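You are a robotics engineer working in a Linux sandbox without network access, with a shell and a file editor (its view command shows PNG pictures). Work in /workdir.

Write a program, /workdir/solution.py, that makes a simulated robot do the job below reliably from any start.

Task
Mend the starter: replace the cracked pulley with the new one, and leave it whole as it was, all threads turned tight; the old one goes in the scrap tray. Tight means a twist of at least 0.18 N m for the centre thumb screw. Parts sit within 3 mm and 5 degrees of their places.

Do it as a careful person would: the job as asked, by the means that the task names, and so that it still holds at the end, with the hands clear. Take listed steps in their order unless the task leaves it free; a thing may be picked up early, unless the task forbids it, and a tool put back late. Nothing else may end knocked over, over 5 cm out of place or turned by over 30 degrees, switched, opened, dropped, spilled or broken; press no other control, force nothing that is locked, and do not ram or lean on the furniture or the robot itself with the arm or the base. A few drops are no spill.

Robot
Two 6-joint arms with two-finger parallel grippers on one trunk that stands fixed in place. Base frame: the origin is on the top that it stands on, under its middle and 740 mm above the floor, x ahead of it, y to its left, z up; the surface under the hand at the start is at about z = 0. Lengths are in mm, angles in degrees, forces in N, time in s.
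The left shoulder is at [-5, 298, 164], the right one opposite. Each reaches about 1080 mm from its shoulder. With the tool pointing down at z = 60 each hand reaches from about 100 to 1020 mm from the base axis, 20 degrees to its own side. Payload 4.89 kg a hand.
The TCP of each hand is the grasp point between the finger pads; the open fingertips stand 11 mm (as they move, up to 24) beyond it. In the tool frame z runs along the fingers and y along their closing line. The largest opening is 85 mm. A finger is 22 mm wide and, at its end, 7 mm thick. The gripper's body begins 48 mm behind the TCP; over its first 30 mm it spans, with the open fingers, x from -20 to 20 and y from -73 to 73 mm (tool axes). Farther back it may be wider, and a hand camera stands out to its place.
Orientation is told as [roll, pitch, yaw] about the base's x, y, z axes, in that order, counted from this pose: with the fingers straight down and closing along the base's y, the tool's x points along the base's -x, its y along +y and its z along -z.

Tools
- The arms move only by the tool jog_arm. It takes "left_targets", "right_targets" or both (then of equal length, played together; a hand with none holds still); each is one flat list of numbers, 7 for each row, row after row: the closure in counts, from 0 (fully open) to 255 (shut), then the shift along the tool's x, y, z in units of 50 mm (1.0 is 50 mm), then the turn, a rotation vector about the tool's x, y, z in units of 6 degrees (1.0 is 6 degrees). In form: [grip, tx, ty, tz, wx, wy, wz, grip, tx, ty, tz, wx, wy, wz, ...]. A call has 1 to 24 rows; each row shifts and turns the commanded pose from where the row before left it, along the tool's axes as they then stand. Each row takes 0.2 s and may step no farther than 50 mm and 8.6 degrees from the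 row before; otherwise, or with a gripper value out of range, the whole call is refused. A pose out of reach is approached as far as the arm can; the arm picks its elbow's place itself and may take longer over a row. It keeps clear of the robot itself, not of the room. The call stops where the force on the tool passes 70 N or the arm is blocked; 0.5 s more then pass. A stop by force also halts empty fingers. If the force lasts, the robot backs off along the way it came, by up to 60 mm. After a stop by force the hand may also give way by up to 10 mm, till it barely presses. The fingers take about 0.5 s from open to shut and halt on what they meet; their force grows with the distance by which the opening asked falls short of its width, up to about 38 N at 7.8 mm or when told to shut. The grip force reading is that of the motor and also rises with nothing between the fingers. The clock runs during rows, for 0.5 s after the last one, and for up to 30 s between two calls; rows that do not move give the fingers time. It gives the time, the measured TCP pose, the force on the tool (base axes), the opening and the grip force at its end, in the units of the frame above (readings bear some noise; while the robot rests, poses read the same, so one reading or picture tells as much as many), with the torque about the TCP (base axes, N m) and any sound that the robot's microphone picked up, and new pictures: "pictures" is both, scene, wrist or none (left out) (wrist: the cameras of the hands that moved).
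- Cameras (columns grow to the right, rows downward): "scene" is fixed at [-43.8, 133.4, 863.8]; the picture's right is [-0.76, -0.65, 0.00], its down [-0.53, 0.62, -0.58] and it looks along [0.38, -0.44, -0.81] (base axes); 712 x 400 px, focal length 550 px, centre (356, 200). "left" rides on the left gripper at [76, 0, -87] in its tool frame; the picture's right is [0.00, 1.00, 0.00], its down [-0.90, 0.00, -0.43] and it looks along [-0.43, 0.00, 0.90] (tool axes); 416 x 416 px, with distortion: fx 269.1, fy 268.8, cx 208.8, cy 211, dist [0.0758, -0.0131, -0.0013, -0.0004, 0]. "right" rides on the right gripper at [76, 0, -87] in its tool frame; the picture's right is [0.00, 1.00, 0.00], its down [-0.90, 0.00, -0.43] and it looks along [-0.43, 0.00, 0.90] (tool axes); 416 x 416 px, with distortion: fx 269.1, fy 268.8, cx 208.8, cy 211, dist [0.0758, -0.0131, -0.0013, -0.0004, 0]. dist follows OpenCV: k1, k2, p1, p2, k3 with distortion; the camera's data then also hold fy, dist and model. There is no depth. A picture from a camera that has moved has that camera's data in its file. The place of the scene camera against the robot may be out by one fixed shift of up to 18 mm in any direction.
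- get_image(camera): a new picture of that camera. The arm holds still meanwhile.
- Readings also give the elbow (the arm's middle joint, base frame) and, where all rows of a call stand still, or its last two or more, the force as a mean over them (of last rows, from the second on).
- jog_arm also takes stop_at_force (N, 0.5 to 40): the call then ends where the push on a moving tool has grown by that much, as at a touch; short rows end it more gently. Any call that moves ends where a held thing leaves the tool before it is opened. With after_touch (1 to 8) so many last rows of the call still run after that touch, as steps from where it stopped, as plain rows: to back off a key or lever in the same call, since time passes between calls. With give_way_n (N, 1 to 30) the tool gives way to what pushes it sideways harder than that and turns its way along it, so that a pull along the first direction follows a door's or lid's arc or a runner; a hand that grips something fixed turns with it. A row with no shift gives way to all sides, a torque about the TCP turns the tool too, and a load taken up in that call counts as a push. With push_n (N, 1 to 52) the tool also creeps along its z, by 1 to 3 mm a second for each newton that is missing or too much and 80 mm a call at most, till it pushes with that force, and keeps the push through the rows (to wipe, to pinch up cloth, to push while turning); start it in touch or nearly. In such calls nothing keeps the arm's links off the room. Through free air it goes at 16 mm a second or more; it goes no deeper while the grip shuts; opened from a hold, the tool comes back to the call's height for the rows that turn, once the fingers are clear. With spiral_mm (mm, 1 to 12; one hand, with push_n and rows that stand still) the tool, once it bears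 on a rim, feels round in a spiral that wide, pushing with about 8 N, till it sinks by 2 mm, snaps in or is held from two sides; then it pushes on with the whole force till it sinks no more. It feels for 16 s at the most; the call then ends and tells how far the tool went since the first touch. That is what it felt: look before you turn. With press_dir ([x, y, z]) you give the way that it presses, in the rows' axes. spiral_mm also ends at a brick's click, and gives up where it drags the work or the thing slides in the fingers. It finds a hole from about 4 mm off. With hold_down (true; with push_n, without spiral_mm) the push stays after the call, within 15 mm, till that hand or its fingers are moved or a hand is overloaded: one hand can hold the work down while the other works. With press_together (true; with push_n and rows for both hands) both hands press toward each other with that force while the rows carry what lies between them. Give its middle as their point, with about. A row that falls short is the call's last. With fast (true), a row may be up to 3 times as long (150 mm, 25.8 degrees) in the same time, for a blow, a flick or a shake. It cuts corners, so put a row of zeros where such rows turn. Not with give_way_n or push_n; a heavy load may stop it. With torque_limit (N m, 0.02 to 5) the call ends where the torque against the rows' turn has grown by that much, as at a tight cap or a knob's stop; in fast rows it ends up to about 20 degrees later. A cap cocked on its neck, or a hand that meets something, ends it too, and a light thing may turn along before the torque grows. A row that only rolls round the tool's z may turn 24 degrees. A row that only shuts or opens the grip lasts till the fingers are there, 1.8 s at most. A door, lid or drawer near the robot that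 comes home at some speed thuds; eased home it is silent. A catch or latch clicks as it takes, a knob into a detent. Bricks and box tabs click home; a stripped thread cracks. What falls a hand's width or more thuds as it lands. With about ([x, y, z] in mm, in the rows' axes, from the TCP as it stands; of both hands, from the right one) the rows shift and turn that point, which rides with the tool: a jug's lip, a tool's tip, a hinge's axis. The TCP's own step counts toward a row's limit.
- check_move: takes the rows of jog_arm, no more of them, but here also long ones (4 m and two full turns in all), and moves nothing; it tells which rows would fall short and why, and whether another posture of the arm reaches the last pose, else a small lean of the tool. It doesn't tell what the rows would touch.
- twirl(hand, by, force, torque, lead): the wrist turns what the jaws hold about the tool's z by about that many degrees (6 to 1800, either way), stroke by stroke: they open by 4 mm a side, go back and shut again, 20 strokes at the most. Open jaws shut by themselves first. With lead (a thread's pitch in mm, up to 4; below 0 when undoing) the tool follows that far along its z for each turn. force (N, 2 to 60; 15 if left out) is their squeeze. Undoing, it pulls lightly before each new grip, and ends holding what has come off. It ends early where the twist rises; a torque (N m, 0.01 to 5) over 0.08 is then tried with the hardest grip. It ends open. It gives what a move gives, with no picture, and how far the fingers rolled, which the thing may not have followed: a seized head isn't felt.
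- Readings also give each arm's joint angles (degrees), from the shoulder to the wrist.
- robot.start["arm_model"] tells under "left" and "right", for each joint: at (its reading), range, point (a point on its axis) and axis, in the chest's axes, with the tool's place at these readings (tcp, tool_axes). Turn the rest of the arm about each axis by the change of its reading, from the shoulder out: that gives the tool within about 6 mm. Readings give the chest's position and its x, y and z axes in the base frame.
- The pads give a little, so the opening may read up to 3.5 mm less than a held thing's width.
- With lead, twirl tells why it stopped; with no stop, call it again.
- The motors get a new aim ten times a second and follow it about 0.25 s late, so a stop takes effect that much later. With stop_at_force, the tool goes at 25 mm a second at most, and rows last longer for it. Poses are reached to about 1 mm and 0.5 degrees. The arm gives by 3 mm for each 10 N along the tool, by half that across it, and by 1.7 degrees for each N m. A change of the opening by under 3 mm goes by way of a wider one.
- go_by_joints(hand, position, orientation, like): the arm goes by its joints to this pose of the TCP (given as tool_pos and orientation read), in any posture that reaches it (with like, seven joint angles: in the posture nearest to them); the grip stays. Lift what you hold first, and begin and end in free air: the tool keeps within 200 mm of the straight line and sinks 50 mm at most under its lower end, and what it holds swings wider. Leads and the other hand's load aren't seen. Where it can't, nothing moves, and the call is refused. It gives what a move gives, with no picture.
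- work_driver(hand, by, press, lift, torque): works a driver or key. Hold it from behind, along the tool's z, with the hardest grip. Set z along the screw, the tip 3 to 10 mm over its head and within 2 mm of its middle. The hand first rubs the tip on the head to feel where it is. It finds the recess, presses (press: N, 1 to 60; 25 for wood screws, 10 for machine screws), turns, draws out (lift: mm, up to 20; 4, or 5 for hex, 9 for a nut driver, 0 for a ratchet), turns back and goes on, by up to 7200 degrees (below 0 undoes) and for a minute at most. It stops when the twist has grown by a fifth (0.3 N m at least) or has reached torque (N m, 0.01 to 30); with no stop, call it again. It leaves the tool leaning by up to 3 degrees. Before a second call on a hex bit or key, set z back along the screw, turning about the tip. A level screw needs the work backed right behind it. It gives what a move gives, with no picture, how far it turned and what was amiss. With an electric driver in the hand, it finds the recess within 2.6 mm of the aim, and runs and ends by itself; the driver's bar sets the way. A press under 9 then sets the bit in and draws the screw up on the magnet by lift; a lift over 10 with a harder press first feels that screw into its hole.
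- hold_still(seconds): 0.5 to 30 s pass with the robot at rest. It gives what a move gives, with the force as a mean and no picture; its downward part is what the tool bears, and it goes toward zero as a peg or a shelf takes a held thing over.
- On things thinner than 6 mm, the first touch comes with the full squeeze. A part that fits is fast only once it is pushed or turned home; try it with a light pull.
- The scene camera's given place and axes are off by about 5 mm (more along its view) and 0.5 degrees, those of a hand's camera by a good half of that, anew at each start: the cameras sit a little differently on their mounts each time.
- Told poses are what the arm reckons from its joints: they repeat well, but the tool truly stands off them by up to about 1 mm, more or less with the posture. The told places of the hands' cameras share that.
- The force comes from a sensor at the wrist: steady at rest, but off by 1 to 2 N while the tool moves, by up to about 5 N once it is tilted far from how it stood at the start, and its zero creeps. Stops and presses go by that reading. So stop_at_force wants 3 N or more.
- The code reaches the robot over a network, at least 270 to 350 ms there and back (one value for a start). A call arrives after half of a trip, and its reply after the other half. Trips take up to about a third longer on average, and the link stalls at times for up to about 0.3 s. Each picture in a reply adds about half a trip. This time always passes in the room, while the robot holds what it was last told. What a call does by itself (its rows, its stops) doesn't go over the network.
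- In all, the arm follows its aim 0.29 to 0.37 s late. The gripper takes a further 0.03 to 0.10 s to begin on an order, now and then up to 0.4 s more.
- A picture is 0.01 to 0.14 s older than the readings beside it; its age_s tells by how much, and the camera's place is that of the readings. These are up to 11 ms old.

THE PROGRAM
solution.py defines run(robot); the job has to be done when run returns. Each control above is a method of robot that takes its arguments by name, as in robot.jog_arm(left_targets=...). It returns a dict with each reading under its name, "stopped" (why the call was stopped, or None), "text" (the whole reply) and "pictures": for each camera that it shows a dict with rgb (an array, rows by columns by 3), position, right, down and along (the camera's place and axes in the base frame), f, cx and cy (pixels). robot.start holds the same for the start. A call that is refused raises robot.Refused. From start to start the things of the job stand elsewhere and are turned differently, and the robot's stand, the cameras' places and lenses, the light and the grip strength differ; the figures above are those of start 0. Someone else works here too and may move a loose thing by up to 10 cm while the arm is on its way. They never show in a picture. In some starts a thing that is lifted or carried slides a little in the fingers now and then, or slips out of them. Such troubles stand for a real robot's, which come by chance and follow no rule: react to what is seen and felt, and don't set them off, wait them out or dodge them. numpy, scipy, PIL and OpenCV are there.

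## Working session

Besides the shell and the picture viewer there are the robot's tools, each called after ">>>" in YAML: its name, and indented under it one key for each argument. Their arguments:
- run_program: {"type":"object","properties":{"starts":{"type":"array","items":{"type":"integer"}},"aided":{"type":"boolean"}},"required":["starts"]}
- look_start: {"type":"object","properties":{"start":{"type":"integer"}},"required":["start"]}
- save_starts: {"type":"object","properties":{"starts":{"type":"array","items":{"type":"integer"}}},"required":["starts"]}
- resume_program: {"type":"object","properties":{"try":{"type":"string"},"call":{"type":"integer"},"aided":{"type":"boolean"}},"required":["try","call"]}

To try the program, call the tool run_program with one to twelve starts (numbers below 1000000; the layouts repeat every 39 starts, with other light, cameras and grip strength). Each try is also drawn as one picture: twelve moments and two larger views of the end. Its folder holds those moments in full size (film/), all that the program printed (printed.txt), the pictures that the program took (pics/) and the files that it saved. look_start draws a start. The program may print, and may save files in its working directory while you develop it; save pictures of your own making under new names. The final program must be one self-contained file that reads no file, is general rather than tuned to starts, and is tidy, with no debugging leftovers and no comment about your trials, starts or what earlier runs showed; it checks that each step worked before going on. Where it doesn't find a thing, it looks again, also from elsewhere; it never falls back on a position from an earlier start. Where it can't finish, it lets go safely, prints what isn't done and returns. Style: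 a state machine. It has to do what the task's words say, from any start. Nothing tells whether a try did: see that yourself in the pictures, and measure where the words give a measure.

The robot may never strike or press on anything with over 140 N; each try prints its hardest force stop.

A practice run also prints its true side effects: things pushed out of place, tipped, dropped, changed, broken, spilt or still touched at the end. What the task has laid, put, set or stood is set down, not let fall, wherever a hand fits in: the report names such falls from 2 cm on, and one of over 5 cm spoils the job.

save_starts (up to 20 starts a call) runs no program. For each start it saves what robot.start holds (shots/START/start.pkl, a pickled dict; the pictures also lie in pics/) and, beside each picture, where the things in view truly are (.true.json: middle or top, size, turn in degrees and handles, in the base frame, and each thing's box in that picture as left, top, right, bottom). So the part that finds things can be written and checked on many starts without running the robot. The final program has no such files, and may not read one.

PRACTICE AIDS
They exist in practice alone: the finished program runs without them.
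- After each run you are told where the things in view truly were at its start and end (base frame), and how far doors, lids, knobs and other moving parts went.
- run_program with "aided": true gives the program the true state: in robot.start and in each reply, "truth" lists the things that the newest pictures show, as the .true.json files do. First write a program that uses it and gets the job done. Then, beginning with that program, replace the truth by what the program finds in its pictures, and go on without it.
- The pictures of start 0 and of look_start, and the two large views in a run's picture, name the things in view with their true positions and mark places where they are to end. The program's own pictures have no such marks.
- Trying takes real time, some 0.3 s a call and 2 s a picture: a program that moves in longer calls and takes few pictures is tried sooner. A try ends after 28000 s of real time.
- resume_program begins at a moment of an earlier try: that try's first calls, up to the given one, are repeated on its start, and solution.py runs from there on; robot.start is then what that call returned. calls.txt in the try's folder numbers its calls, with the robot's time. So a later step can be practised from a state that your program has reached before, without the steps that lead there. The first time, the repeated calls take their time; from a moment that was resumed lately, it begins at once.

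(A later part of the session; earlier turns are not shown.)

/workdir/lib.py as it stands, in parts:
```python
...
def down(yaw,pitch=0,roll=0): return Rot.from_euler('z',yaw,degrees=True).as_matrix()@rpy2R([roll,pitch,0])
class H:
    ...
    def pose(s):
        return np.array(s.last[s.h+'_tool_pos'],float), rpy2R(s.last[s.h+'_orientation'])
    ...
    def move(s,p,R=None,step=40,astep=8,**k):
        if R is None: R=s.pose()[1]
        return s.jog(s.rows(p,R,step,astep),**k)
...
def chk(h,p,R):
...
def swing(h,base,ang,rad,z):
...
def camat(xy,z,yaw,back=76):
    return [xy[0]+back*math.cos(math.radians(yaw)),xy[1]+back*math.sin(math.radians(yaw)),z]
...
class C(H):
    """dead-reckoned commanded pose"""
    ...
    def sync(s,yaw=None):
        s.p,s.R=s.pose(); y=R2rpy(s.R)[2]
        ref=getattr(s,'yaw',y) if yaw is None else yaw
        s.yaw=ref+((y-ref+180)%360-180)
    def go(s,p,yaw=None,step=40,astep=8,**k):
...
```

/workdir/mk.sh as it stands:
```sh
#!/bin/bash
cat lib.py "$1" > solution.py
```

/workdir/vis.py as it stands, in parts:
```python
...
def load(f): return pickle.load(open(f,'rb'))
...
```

View /workdir/v/m1.png

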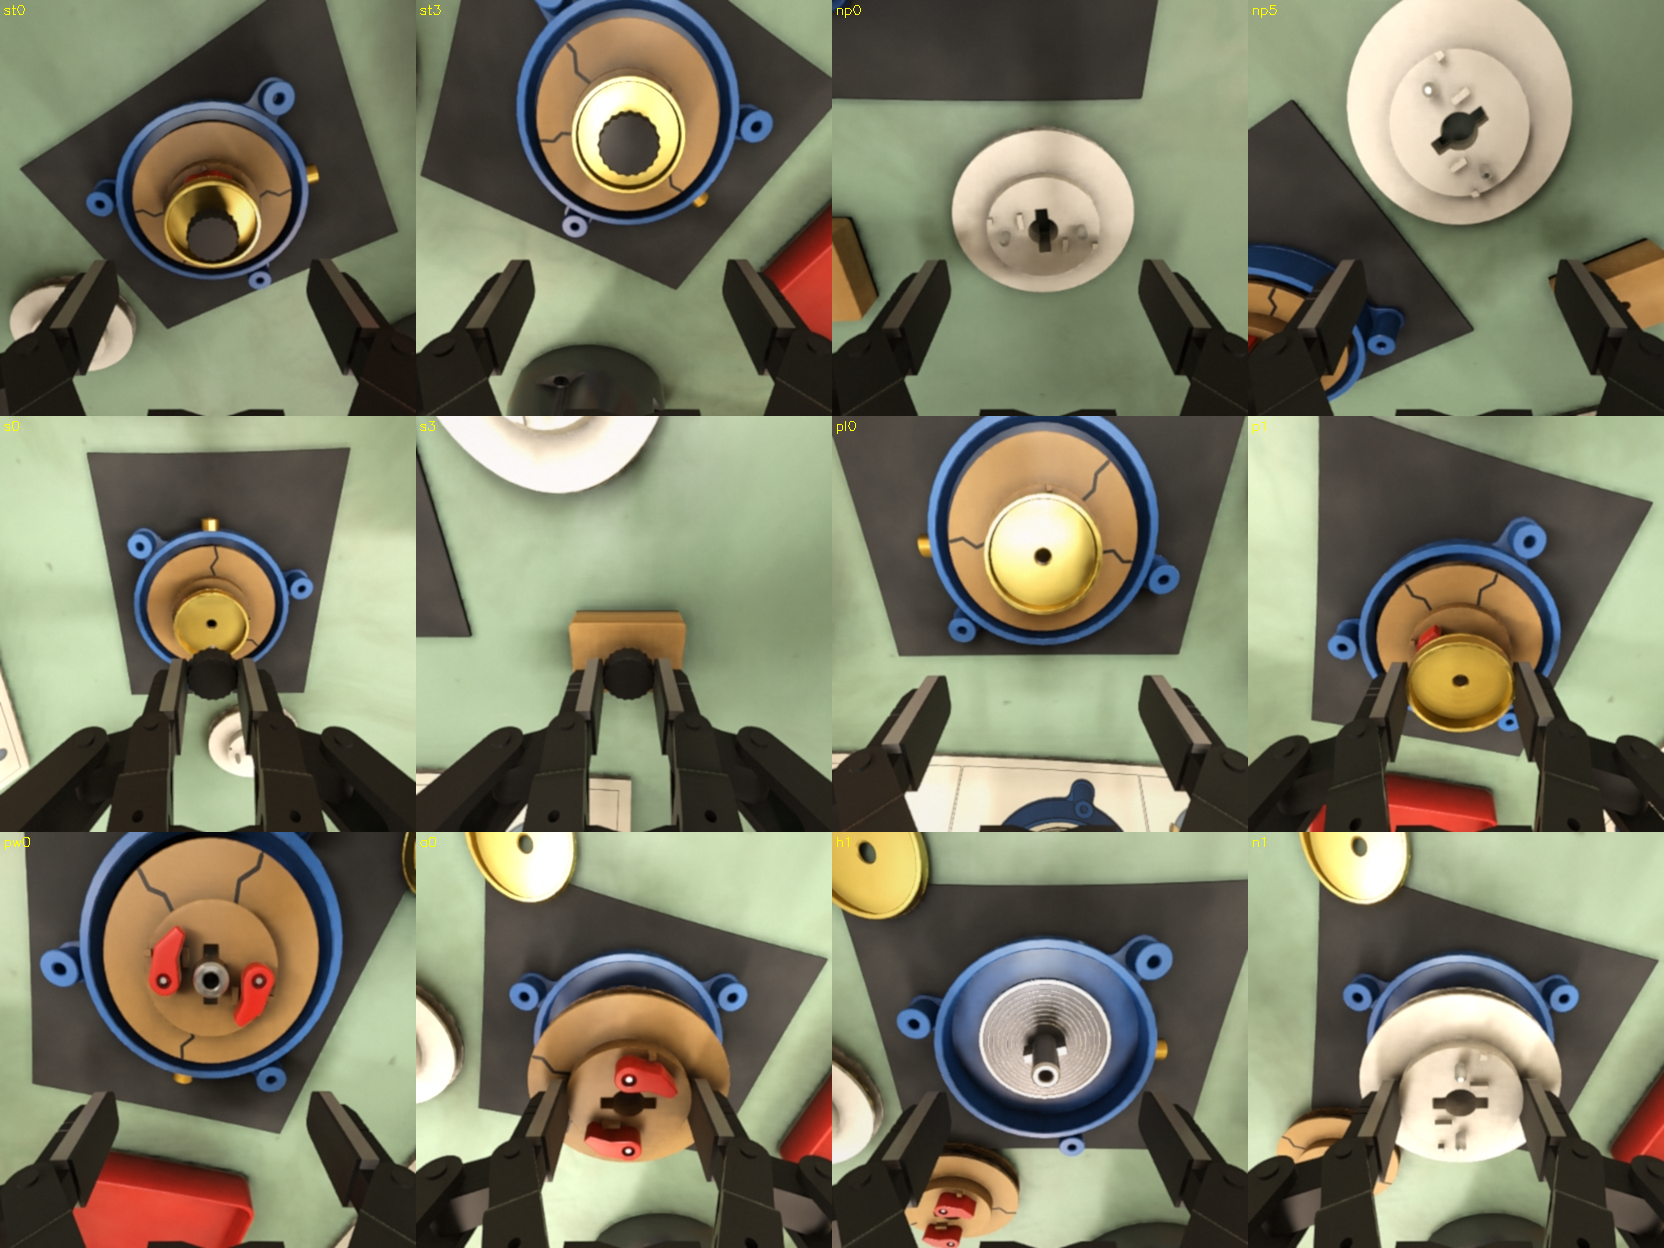

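View /workdir/start0/pics/000_scene.png

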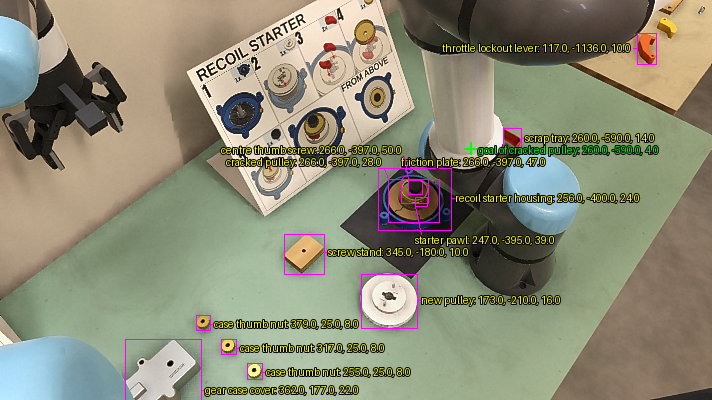

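```bash
cd /workdir; for r in 009_start11 010_start11; do echo == $r; tail -n 25 runs/$r/solution.py | cut -c1-220; head -c 5000 runs/$r/printed.txt; done
```

```text
== 009_start11
    return x
def camat(xy,z,yaw,back=76):
    return [xy[0]+back*math.cos(math.radians(yaw)),xy[1]+back*math.sin(math.radians(yaw)),z]
def brief(x,hand='left'):
    return ' | '.join(t for t in x['text'].split('\n') if not t.startswith(('left_','right_','chest','t:')))
def tr(x,names=('recoil starter housing','new pulley','starter pawl','cracked pulley','friction plate','centre thumb screw')):
    for t in x.get('truth') or []:
        if t['name'] in names: print('   T',t['name'],t['centre'],'yaw',t['yaw'],'tilt',t['tilt'],t['foot_top_z'])
def run(robot):
    r=H(robot,'right'); l=H(robot,'left')
    r.move([400,-600,330]); 
    swing(r,(60,-420),-150,520,330)
    l.last=r.last
    goto(l,[315,-200,200],-90); l.show()
    goto(l,[315,-320,110],-180); l.show()
    for d in ([1,0,0],[1,0,0],[1,0,0],[-1,0,0],[-1,0,0],[-1,0,0],[0,.3,0],[0,.3,0],[0,.3,0],[0,-.3,0],[0,-.3,0],[0,-.3,0],[0,0,0],[0,0,10],[0,0,-10],[10,0,0],[-10,0,0],[0,10,0],[0,-10,0],[0,0,0]):
        l.jog([[0,*(np.array(d)/50),0,0,0]]); l.show(str(d))
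    l.grip(130)
    goto(l,[315,-320,95],-180); l.show()
    goto(l,[315,-320,81],-180); l.show()
    tr(l.snap('a'))
    l.last=robot.twirl(hand='left',by=-360,force=20,lead=-1.0,torque=0.6); l.show(); print(brief(l.last))
    tr(l.snap('b'))
    l.last=robot.twirl(hand='left',by=-1800,force=15,lead=-1.0); l.show(); print(brief(l.last))
    tr(l.snap('c'))
 t 13.9 pos [315.2, -199.7, 199.4] ori [-0.2, 0.1, -90.0] F [0.3, -0.4, 0.6] M [0.06, 0.06, 0.0] w 85.2 gf 0.1 q [56.0, 25.1, 0.0, 80.8, 105.7, 89.9, -33.9]
 t 17.4 pos [315.1, -320.2, 111.2] ori [-0.1, 0.5, -179.7] F [-0.1, 0.0, 0.3] M [0.0, 0.01, 0.01] w 85.2 gf 0.1 q [61.3, 44.2, 0.0, 63.0, 107.4, 90.4, -118.5]
[1, 0, 0] t 18.6 pos [315.7, -320.9, 111.1] ori [0.0, 0.5, 179.8] F [0.2, -0.1, -0.4] M [0.0, 0.06, -0.01] w 85.2 gf 0.0 q [61.2, 44.3, 0.0, 62.8, 107.3, 90.4, -118.9]
[1, 0, 0] t 19.8 pos [317.5, -320.7, 111.2] ori [0.0, 0.4, 179.8] F [0.2, -0.1, 0.1] M [0.01, 0.04, -0.01] w 85.2 gf 0.0 q [61.1, 44.4, 0.0, 62.6, 107.2, 90.4, -119.0]
[1, 0, 0] t 21.0 pos [318.5, -320.1, 111.0] ori [0.0, 0.5, 179.8] F [-0.2, 0.0, 0.1] M [0.0, -0.02, -0.01] w 85.2 gf 0.0 q [61.1, 44.3, 0.0, 62.7, 107.3, 90.4, -119.1]
[-1, 0, 0] t 22.1 pos [317.3, -320.6, 111.1] ori [0.0, 0.5, 179.8] F [0.0, 0.0, 0.2] M [0.0, 0.01, 0.0] w 85.2 gf 0.0 q [61.1, 44.4, 0.0, 62.6, 107.2, 90.4, -119.0]
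[-1, 0, 0] t 23.3 pos [316.1, -320.6, 111.0] ori [0.0, 0.5, 179.8] F [-0.1, -0.4, -0.1] M [0.06, -0.02, -0.01] w 85.2 gf 0.1 q [61.2, 44.3, 0.0, 62.8, 107.3, 90.4, -119.0]
[-1, 0, 0] t 24.4 pos [316.0, -320.7, 110.8] ori [0.0, 0.5, 179.8] F [-0.2, 0.1, 0.4] M [0.0, -0.03, -0.01] w 85.2 gf 0.1 q [61.2, 44.3, 0.0, 62.8, 107.3, 90.4, -119.0]
[0, 0.3, 0] t 25.7 pos [315.0, -321.6, 111.0] ori [0.0, 0.5, 179.8] F [0.1, 0.3, -0.1] M [-0.01, 0.02, -0.01] w 85.2 gf 0.0 q [61.3, 44.4, 0.0, 62.7, 107.3, 90.4, -118.9]
[0, 0.3, 0] t 27.1 pos [315.1, -321.6, 111.0] ori [0.0, 0.5, 179.8] F [0.1, 0.4, -0.1] M [-0.02, 0.03, -0.01] w 85.2 gf 0.1 q [61.3, 44.4, 0.0, 62.7, 107.3, 90.4, -118.9]
[0, 0.3, 0] t 28.3 pos [315.1, -321.6, 111.0] ori [0.0, 0.5, 179.8] F [-0.1, 0.2, 0.1] M [-0.01, 0.0, 0.0] w 85.2 gf 0.1 q [61.3, 44.4, 0.0, 62.7, 107.3, 90.4, -118.9]
[0, -0.3, 0] t 29.4 pos [315.1, -321.6, 111.0] ori [0.0, 0.5, 179.8] F [-0.1, 0.4, -0.1] M [-0.04, 0.0, 0.01] w 85.2 gf 0.0 q [61.3, 44.4, 0.0, 62.7, 107.3, 90.4, -118.9]
[0, -0.3, 0] t 30.6 pos [315.1, -321.6, 111.0] ori [0.0, 0.5, 179.8] F [-0.1, 0.2, 0.2] M [0.0, 0.0, 0.0] w 85.2 gf 0.1 q [61.3, 44.4, 0.0, 62.7, 107.3, 90.4, -118.9]
[0, -0.3, 0] t 31.8 pos [315.1, -321.6, 111.0] ori [0.0, 0.5, 179.8] F [-0.3, 0.3, 0.2] M [-0.04, -0.04, 0.0] w 85.2 gf 0.0 q [61.3, 44.4, 0.0, 62.7, 107.3, 90.4, -118.9]
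[0, 0, 0] t 33.0 pos [315.1, -321.6, 111.0] ori [0.0, 0.5, 179.8] F [-0.2, 0.3, 0.1] M [-0.03, -0.02, 0.0] w 85.2 gf 0.0 q [61.3, 44.4, 0.0, 62.7, 107.3, 90.4, -118.9]
[0, 0, 10] t 34.2 pos [315.7, -320.3, 100.7] ori [0.0, 0.4, 179.8] F [-0.7, 0.1, 0.2] M [-0.02, -0.09, 0.0] w 85.2 gf 0.0 q [61.2, 44.7, 0.0, 63.7, 108.6, 90.4, -118.9]
[0, 0, -10] t 35.4 pos [315.5, -320.1, 110.9] ori [0.0, 0.5, 179.8] F [-0.2, 0.4, 0.0] M [-0.08, -0.02, -0.01] w 85.2 gf 0.0 q [61.2, 44.2, 0.0, 63.0, 107.5, 90.4, -118.9]
[10, 0, 0] t 36.5 pos [325.1, -320.5, 110.7] ori [0.0, 0.4, 179.8] F [-0.1, 0.1, 0.2] M [-0.03, -0.03, 0.0] w 85.2 gf 0.0 q [60.6, 44.8, 0.0, 62.0, 107.0, 90.4, -119.5]
[-10, 0, 0] t 37.7 pos [315.4, -321.0, 110.8] ori [0.0, 0.5, 179.8] F [0.0, -0.2, 0.1] M [0.05, 0.02, 0.0] w 85.2 gf 0.0 q [61.3, 44.3, 0.0, 62.8, 107.4, 90.4, -118.9]
[0, 10, 0] t 38.8 pos [315.1, -330.0, 110.5] ori [-0.1, 0.4, 179.8] F [-0.1, 0.1, 0.0] M [-0.01, 0.02, 0.01] w 85.2 gf 0.0 q [61.6, 45.6, 0.0, 60.4, 106.2, 90.4, -118.6]
[0, -10, 0] t 39.9 pos [315.5, -320.8, 111.4] ori [0.1, 0.5, 179.8] F [0.1, 0.0, 0.1] M [0.01, 0.01, -0.01] w 85.2 gf 0.1 q [61.2, 44.2, 0.0, 62.9, 107.4, 90.4, -118.9]
[0, 0, 0] t 41.1 pos [315.3, -320.8, 111.1] ori [0.0, 0.5, 179.8] F [0.2, -0.2, -0.1] M [0.04, 0.02, -0.01] w 85.2 gf 0.0 q [61.3, 44.3, 0.0, 62.8, 107.3, 90.4, -118.9]
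 t 44.0 pos [315.3, -319.0, 94.7] ori [0.3, 0.0, -179.7] F [-0.1, -0.2, 0.1] M [0.02, 0.0, -0.02] w 42.0 gf 0.0 q [61.0, 44.8, 0.0, 64.5, 109.5, 89.9, -118.6]
 t 45.4 pos [315.0, -320.4, 81.6] ori [-0.1, -0.3, 179.8] F [-0.4, 0.1, 0.1] M [-0.02, -0.05, 0.01] w 42.0 gf 0.1 q [61.1, 45.9, 0.0, 64.5, 110.1, 89.8, -119.1]
   T recoil starter housing [305.0, -320.0, 24.0] yaw -90.0 tilt 0 [3.0, 45.0]
   T new pulley [267.0, -160.0, 16.0] yaw 95.0 tilt 0 [0.0, 32.0]
   T starter pawl [333.0, -327.0, 39.0] yaw -90.0 tilt 0 [34.0, 44.0]
   T starter pawl [297.0, -313.0, 39.0] yaw 90.0 tilt 0 [34.0, 44.0]
   T friction plate [315.0, -320.0, 47.0] yaw -90.0 tilt 0 [40.0, 54.0]
   T centre thumb screw [315.0, -320.0, 50.0] yaw -90.0 tilt 0 [35.0, 66.0]
   T cracked pulley [315.0, -320.0, 28.0] yaw -90.0 tilt 0 [12.0, 44.0]
 t 71.2 pos [313.4, -319.5, 83.0] ori [-0.2, 0.3, -0.3] F [0.2, 0.2, 0.1] M [-0.03, 0.03, 0.0] w 38.5 gf 0.1 q [61.1, 45.4, 0.0, 65.1, 110.6, 89.7, 60.8]
fingers rolled: -360.0 | strokes: 3
   T recoil starter housing [303.0, -320.0, 24.0] yaw -87.0 tilt 0 [3.0, 45.0]
   T new pulley [267.0, -160.0, 16.0] yaw 95.0 tilt 0 [0.0, 32.0]
   T starter pawl [331.0, -325.0, 39.0] yaw -87.0 tilt 0 [34.0, 44.0]
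   T starter pawl [295.0, -313.0, 39.0] yaw 93.0 tilt 0 [34.0, 44.0]
   == 010_start11
def goto(h,p,yaw,step=40,**k):
    p0,R=h.pose(); y0=getattr(h,'yaw',None)
    if y0 is None: y0=R2rpy(R)[2]
    y0=y0+((R2rpy(R)[2]-y0+180)%360-180)
    n=max(1,int(math.ceil(abs(yaw-y0)/120))); rows=[]; st=(p0,R)
    for i in range(1,n+1):
        q=p0+(np.array(p)-p0)*i/n; RR=down(y0+(yaw-y0)*i/n)
        rows+=h.rows(q,RR,step=step,start=st); st=(q,RR)
    h.yaw=yaw
    x=h.jog(rows+[[h.g,0,0,0,0,0,0]],**k)
    if 'out of reach' in x['text']: print([t for t in x['text'].split('\n') if 'reach' in t])
    return x
def camat(xy,z,yaw,back=76):
    return [xy[0]+back*math.cos(math.radians(yaw)),xy[1]+back*math.sin(math.radians(yaw)),z]
def brief(x,hand='left'):
    return ' | '.join(t for t in x['text'].split('\n') if not t.startswith(('left_','right_','chest','t:')))
def tr(x,names=('recoil starter housing','new pulley','starter pawl','cracked pulley','friction plate','centre thumb screw')):
    for t in x.get('truth') or []:
        if t['name'] in names: print('   T',t['name'],t['centre'],'yaw',t['yaw'],'tilt',t['tilt'],t['foot_top_z'])
def run(robot):
    l=H(robot,'left'); l.last=robot.hold_still(seconds=0.5); l.show()
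    for k in range(4):
        l.last=robot.twirl(hand='left',by=-1800,force=15,lead=-1.0); l.show(); print(brief(l.last))
        tr(l.snap(f'c{k}'),('centre thumb screw','friction plate'))
        if l.last['left_width']<30: break
 t 137.5 pos [311.4, -319.4, 87.0] ori [-0.1, 0.2, 89.7] F [0.3, 0.0, 0.2] M [-0.01, 0.04, 0.0] w 38.5 gf 0.0 q [61.3, 45.0, 0.0, 65.2, 110.5, 90.0, 151.1]
 t 211.0 pos [311.7, -317.9, 90.1] ori [0.6, -0.1, 89.5] F [0.0, 0.5, 0.2] M [-0.09, 0.0, -0.01] w 38.5 gf 0.0 q [61.1, 45.0, 0.0, 64.7, 109.3, 89.5, 150.7]
fingers rolled: -900.0 | strokes: 6
   T friction plate [311.0, -317.0, 47.0] yaw -76.0 tilt 0 [40.0, 54.0]
   T centre thumb screw [311.0, -318.0, 56.0] yaw -180.0 tilt 0 [41.0, 72.0]
 t 229.3 pos [310.8, -317.6, 96.7] ori [0.5, 0.1, 89.4] F [0.2, 0.4, -0.1] M [-0.08, 0.03, 0.0] w 26.0 gf 31.7 q [61.2, 44.4, 0.0, 64.7, 108.9, 89.5, 150.6]
fingers rolled: -180.0 | strokes: 2 | stopped: it has come off its thread and is still held
   T friction plate [311.0, -317.0, 47.0] yaw -75.0 tilt 0 [40.0, 54.0]
   T centre thumb screw [310.0, -317.0, 62.0] yaw 0.0 tilt 1 [46.0, 78.0]
```

```bash
cd /workdir; grep -h -m6 -i "fall short" runs/007_start10/printed.txt runs/006_start2/printed.txt | cut -c1-600; python3 - <<'E'
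import pickle
s=pickle.load(open('shots/11/start.pkl','rb'))
print(s.keys()); print(s['text']); print(s['arm_model'])
print({k:(v if k!='rgb' else v.shape) for k,v in s['pictures']['left'].items()})
E
```

```text
150 -90 left hand would fall short: row 4 (row 4: the arm would meet the other arm; short by 11.0 mm and 0.0 degrees; no clear posture reaches the last pose f
150 90 left hand would fall short: row 4 (row 4: the arm would meet the other arm; short by 11.0 mm and 0.0 degrees; no clear posture reaches the last pose f
150 135 left hand would fall short: row 2, 3, 4 (row 2: joint 6 at its end (1 is at the shoulder); short by 2.0 mm and 24.0 degrees; another posture of the ar
150 170 left hand would fall short: row 2, 3, 4 (row 2: joint 6 at its end (1 is at the shoulder); short by 1.0 mm and 59.0 degrees; another posture of the ar
90 0 left hand would fall short: row 4 (row 4: the arm would meet the other arm; short by 40.0 mm and 0.0 degrees; no clear posture reaches the last pose f
90 135 left hand would fall short: row 2, 3, 4 (row 2: joint 6 at its end (1 is at the shoulder); short by 2.0 mm and 24.0 degrees; another posture of the ar
{'stopped': None, 'text': "right hand would fall short: row 2, 3 (row 2: the arm would meet the robot's body; short by 40.0 mm and 0.0 degrees; no clear posture reaches the last pose from here; it does with the tool turned by [-21.0, 21.0, 0.0] degrees about the base axes)", 'right hand would fall short': "row 2, 3 (row 2: the arm would meet the robot's body; short by 40.0 mm and 0.0 degrees; no clear posture reaches the last pose from here; it does with the tool turned by [-21.0, 21.0, 0.0] degrees about the base axes)", 'pictures': {}}
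150 -135 right hand would fall short: row 4, 5 (row 4: the arm would meet the robot's body; short by 9.0 mm and 0.0 degrees; no clear posture reaches the last pose from here; it does with the tool turned by [-30.0, 0.0, 0.0] degrees about the base axes)
150 -90 right hand would fall short: row 5 (row 5: the arm would meet the robot's body; short by 34.0 mm and 0.0 degrees; no clear posture reaches the last pose from here; it does with the tool turned by [0.0, 15.0, 0.0] degrees about the base axes)
150 -45 right hand would fall short: row 5 (row 5: the arm would meet the robot's body; short by 34.0 mm and 0.0 degrees; no clear posture reaches the last pose from here; it does with the tool turned by [-11.0, 11.0, 0.0] degrees about the base axes)
150 0 right hand would fall short: row 5 (row 5: the arm would meet the robot's body; short by 35.0 mm and 0.0 degrees; no clear posture reaches the last pose from here; it does with the tool turned by [-11.0, 11.0, 0.0] degrees about the base axes)
150 45 right hand would fall short: row 4, 5 (row 4: the arm would meet the robot's body; short by 9.0 mm and 0.0 degrees; no clear posture reaches the last pose from here; it does with the tool turned by [-30.0, 0.0, 0.0] degrees about the base axes)
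dict_keys(['stopped', 'text', 't', 'left_tool_pos', 'left_orientation', 'left_contact_force', 'left_moment', 'left_width', 'left_gripper_force', 'left_joint angles', 'left_elbow', 'right_tool_pos', 'right_orientation', 'right_contact_force', 'right_moment', 'right_width', 'right_gripper_force', 'right_joint angles', 'right_elbow', 'chest position', 'chest axes', 'pictures', 'arm_model'])
t: 0.0
left_tool_pos: [561.0, -11.1, 340.3]
left_orientation: [0.0, -0.1, 0.0]
left_contact_force: [0.0, 0.0, 0.0]
left_moment: [0.0, 0.0, 0.0]
left_width: 85.2
left_gripper_force: 0.1
left_joint angles: [29.0, 21.5, 0.0, 65.2, 86.8, 90.0, 29.0]
left_elbow: [192.9, 338.0, 560.2]
right_tool_pos: [403.2, -473.7, 292.5]
right_orientation: [-0.1, 0.1, 0.0]
right_contact_force: [0.0, 0.0, 0.0]
right_moment: [0.0, 0.0, 0.0]
right_width: 85.2
right_gripper_force: 0.0
right_joint angles: [-31.5, -23.7, 0.0, 116.4, 92.7, 90.1, -31.5]
right_elbow: [-82.1, -325.0, 552.9]
chest position: [-0.1, -0.1, 163.9]
chest axes: [[1.0, 0.0, 0.0], [0.0, 1.0, 0.0], [0.0, 0.0, 1.0]]
{'left': {'at': [29.01, 21.47, 0.0, 65.22, 86.76, 89.99, 29.02], 'range': [[-170.0, 170.0], [-95.0, 112.0], [0.0, 0.0], [2.0, 164.0], [-66.0, 273.0], [-170.0, 170.0], [-175.0, 175.0]], 'point': [[60.0, 420.0, 0.0], [-6.9, 299.3, 0.0], [-6.9, 299.3, 0.0], [192.6, 338.4, 395.6], [534.9, 148.6, 418.2], [473.3, 37.6, 418.2], [560.8, -11.0, 318.3]], 'axis': [[0.0, 0.0, -1.0], [0.485, 0.8745, 0.0], [0.0, 0.0, 0.0], [0.485, 0.8745, 0.0], [-0.485, -0.8745, 0.0], [0.8745, -0.485, 0.0012], [-0.001, 0.0007, 1.0]], 'slides': [False, False, False, False, False, False, False], 'tcp': [561.0, -11.1, 176.3], 'tool_axes': [[-1.0, -0.0001, -0.001], [-0.0001, 1.0, -0.0007], [0.001, -0.0007, -1.0]]}, 'right': {'at': [-31.5, -23.71, 0.0, 116.42, 92.69, 90.1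, -31.54], 'range': [[-170.0, 170.0], [-95.0, 112.0], [0.0, 0.0], [2.0, 164.0], [-66.0, 273.0], [-170.0, 170.0], [-175.0, 175.0]], 'point': [[60.0, -420.0, 0.0], [132.1, -302.3, 0.0], [132.1, -302.3, 0.0], [-82.1, -324.7, 389.2], [251.8, -529.3, 370.7], [318.2, -421.0, 370.7], [403.3, -473.4, 270.6]], 'axis': [[0.0, 0.0, 1.0], [0.5225, 0.8526, 0.0], [0.0, 0.0, 0.0], [0.5225, 0.8526, 0.0], [-0.5225, -0.8526, 0.0], [-0.8526, 0.5225, 0.0003], [-0.0012, -0.0013, -1.0]], 'slides': [False, False, False, False, False, False, False], 'tcp': [403.1, -473.6, 128.6], 'tool_axes': [[-1.0, -0.0006, 0.0012], [-0.0006, 1.0, -0.0013], [-0.0012, -0.0013, -1.0]]}}
{'position': array([484.8, -10.7, 427.8]), 'right': array([-4.e-04,  1.e+00,  6.e-04]), 'down': array([9.026e-01, 1.000e-04, 4.306e-01]), 'along': array([ 4.306e-01,  7.000e-04, -9.026e-01]), 'f': 269.1, 'cx': 208.8, 'cy': 211.0, 'fy': 268.8, 'dist': array([ 0.0758, -0.0131, -0.0013, -0.0004,  0.    ]), 'model': 'radial', 'age_s': 0.049, 'rgb': (416, 416, 3)}
```

```bash
cd /workdir; cat > e13.py <<'E'
def run(robot):
    T={t['name']:t for t in robot.start['truth']} if isinstance(robot.start.get('truth'),list) else {}
    r=H(robot,'right'); p,R=r.pose()
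    r.move([p[0],p[1],max(p[2],330)]); swing(r,(60,-420),-150,520,330)
    robot_last=r.last
    l=C(robot,'left'); l.last=r.last; l.sync(); l.z(330)
    def snap(n):
        x=l.snap(n)
        for t in x.get('truth') or []: T[t['name']]=t
    for k,(x,y) in enumerate([(280,60),(280,-120),(280,-300)]):
        l.go([x,y,330],-90,step=48); snap(f'sv{k}')
    c=np.array(T['centre thumb screw']['centre'][:2])
    def ok(p,yaw):
        n=int(abs(yaw-l.yaw)//100)+1
        return 'every row' in chk(l,[l.p+(np.array(p)-l.p)*(i+1)/n for i in range(n)],[down(l.yaw+(yaw-l.yaw)*(i+1)/n) for i in range(n)])
    for k,(yaw,back,z) in enumerate([(-180,20,200),(-135,50,130),(-45,10,130),(45,55,130),(0,55,200)]):
        p=camat(c,z,yaw,back)
        if ok(p,yaw): l.go(p,yaw,step=48); snap(f'ho{k}')
        else: print('skip',k)
    for nm,tag,z in (('screw stand','st',90),('new pulley','np',100)):
        c=np.array(T[nm]['centre'][:2]); l.z(130)
        for yaw in (-45,0,-90,45,-135):
            p=camat(c,130,yaw,55)
            if ok(p,yaw) and ok(camat(c,z,yaw,55),yaw):
                l.go(p,yaw,step=48); l.z(z); snap(tag+'0'); break
    print(l.last['t'])
E
./mk.sh e13.py
```

```text
(no output)
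```

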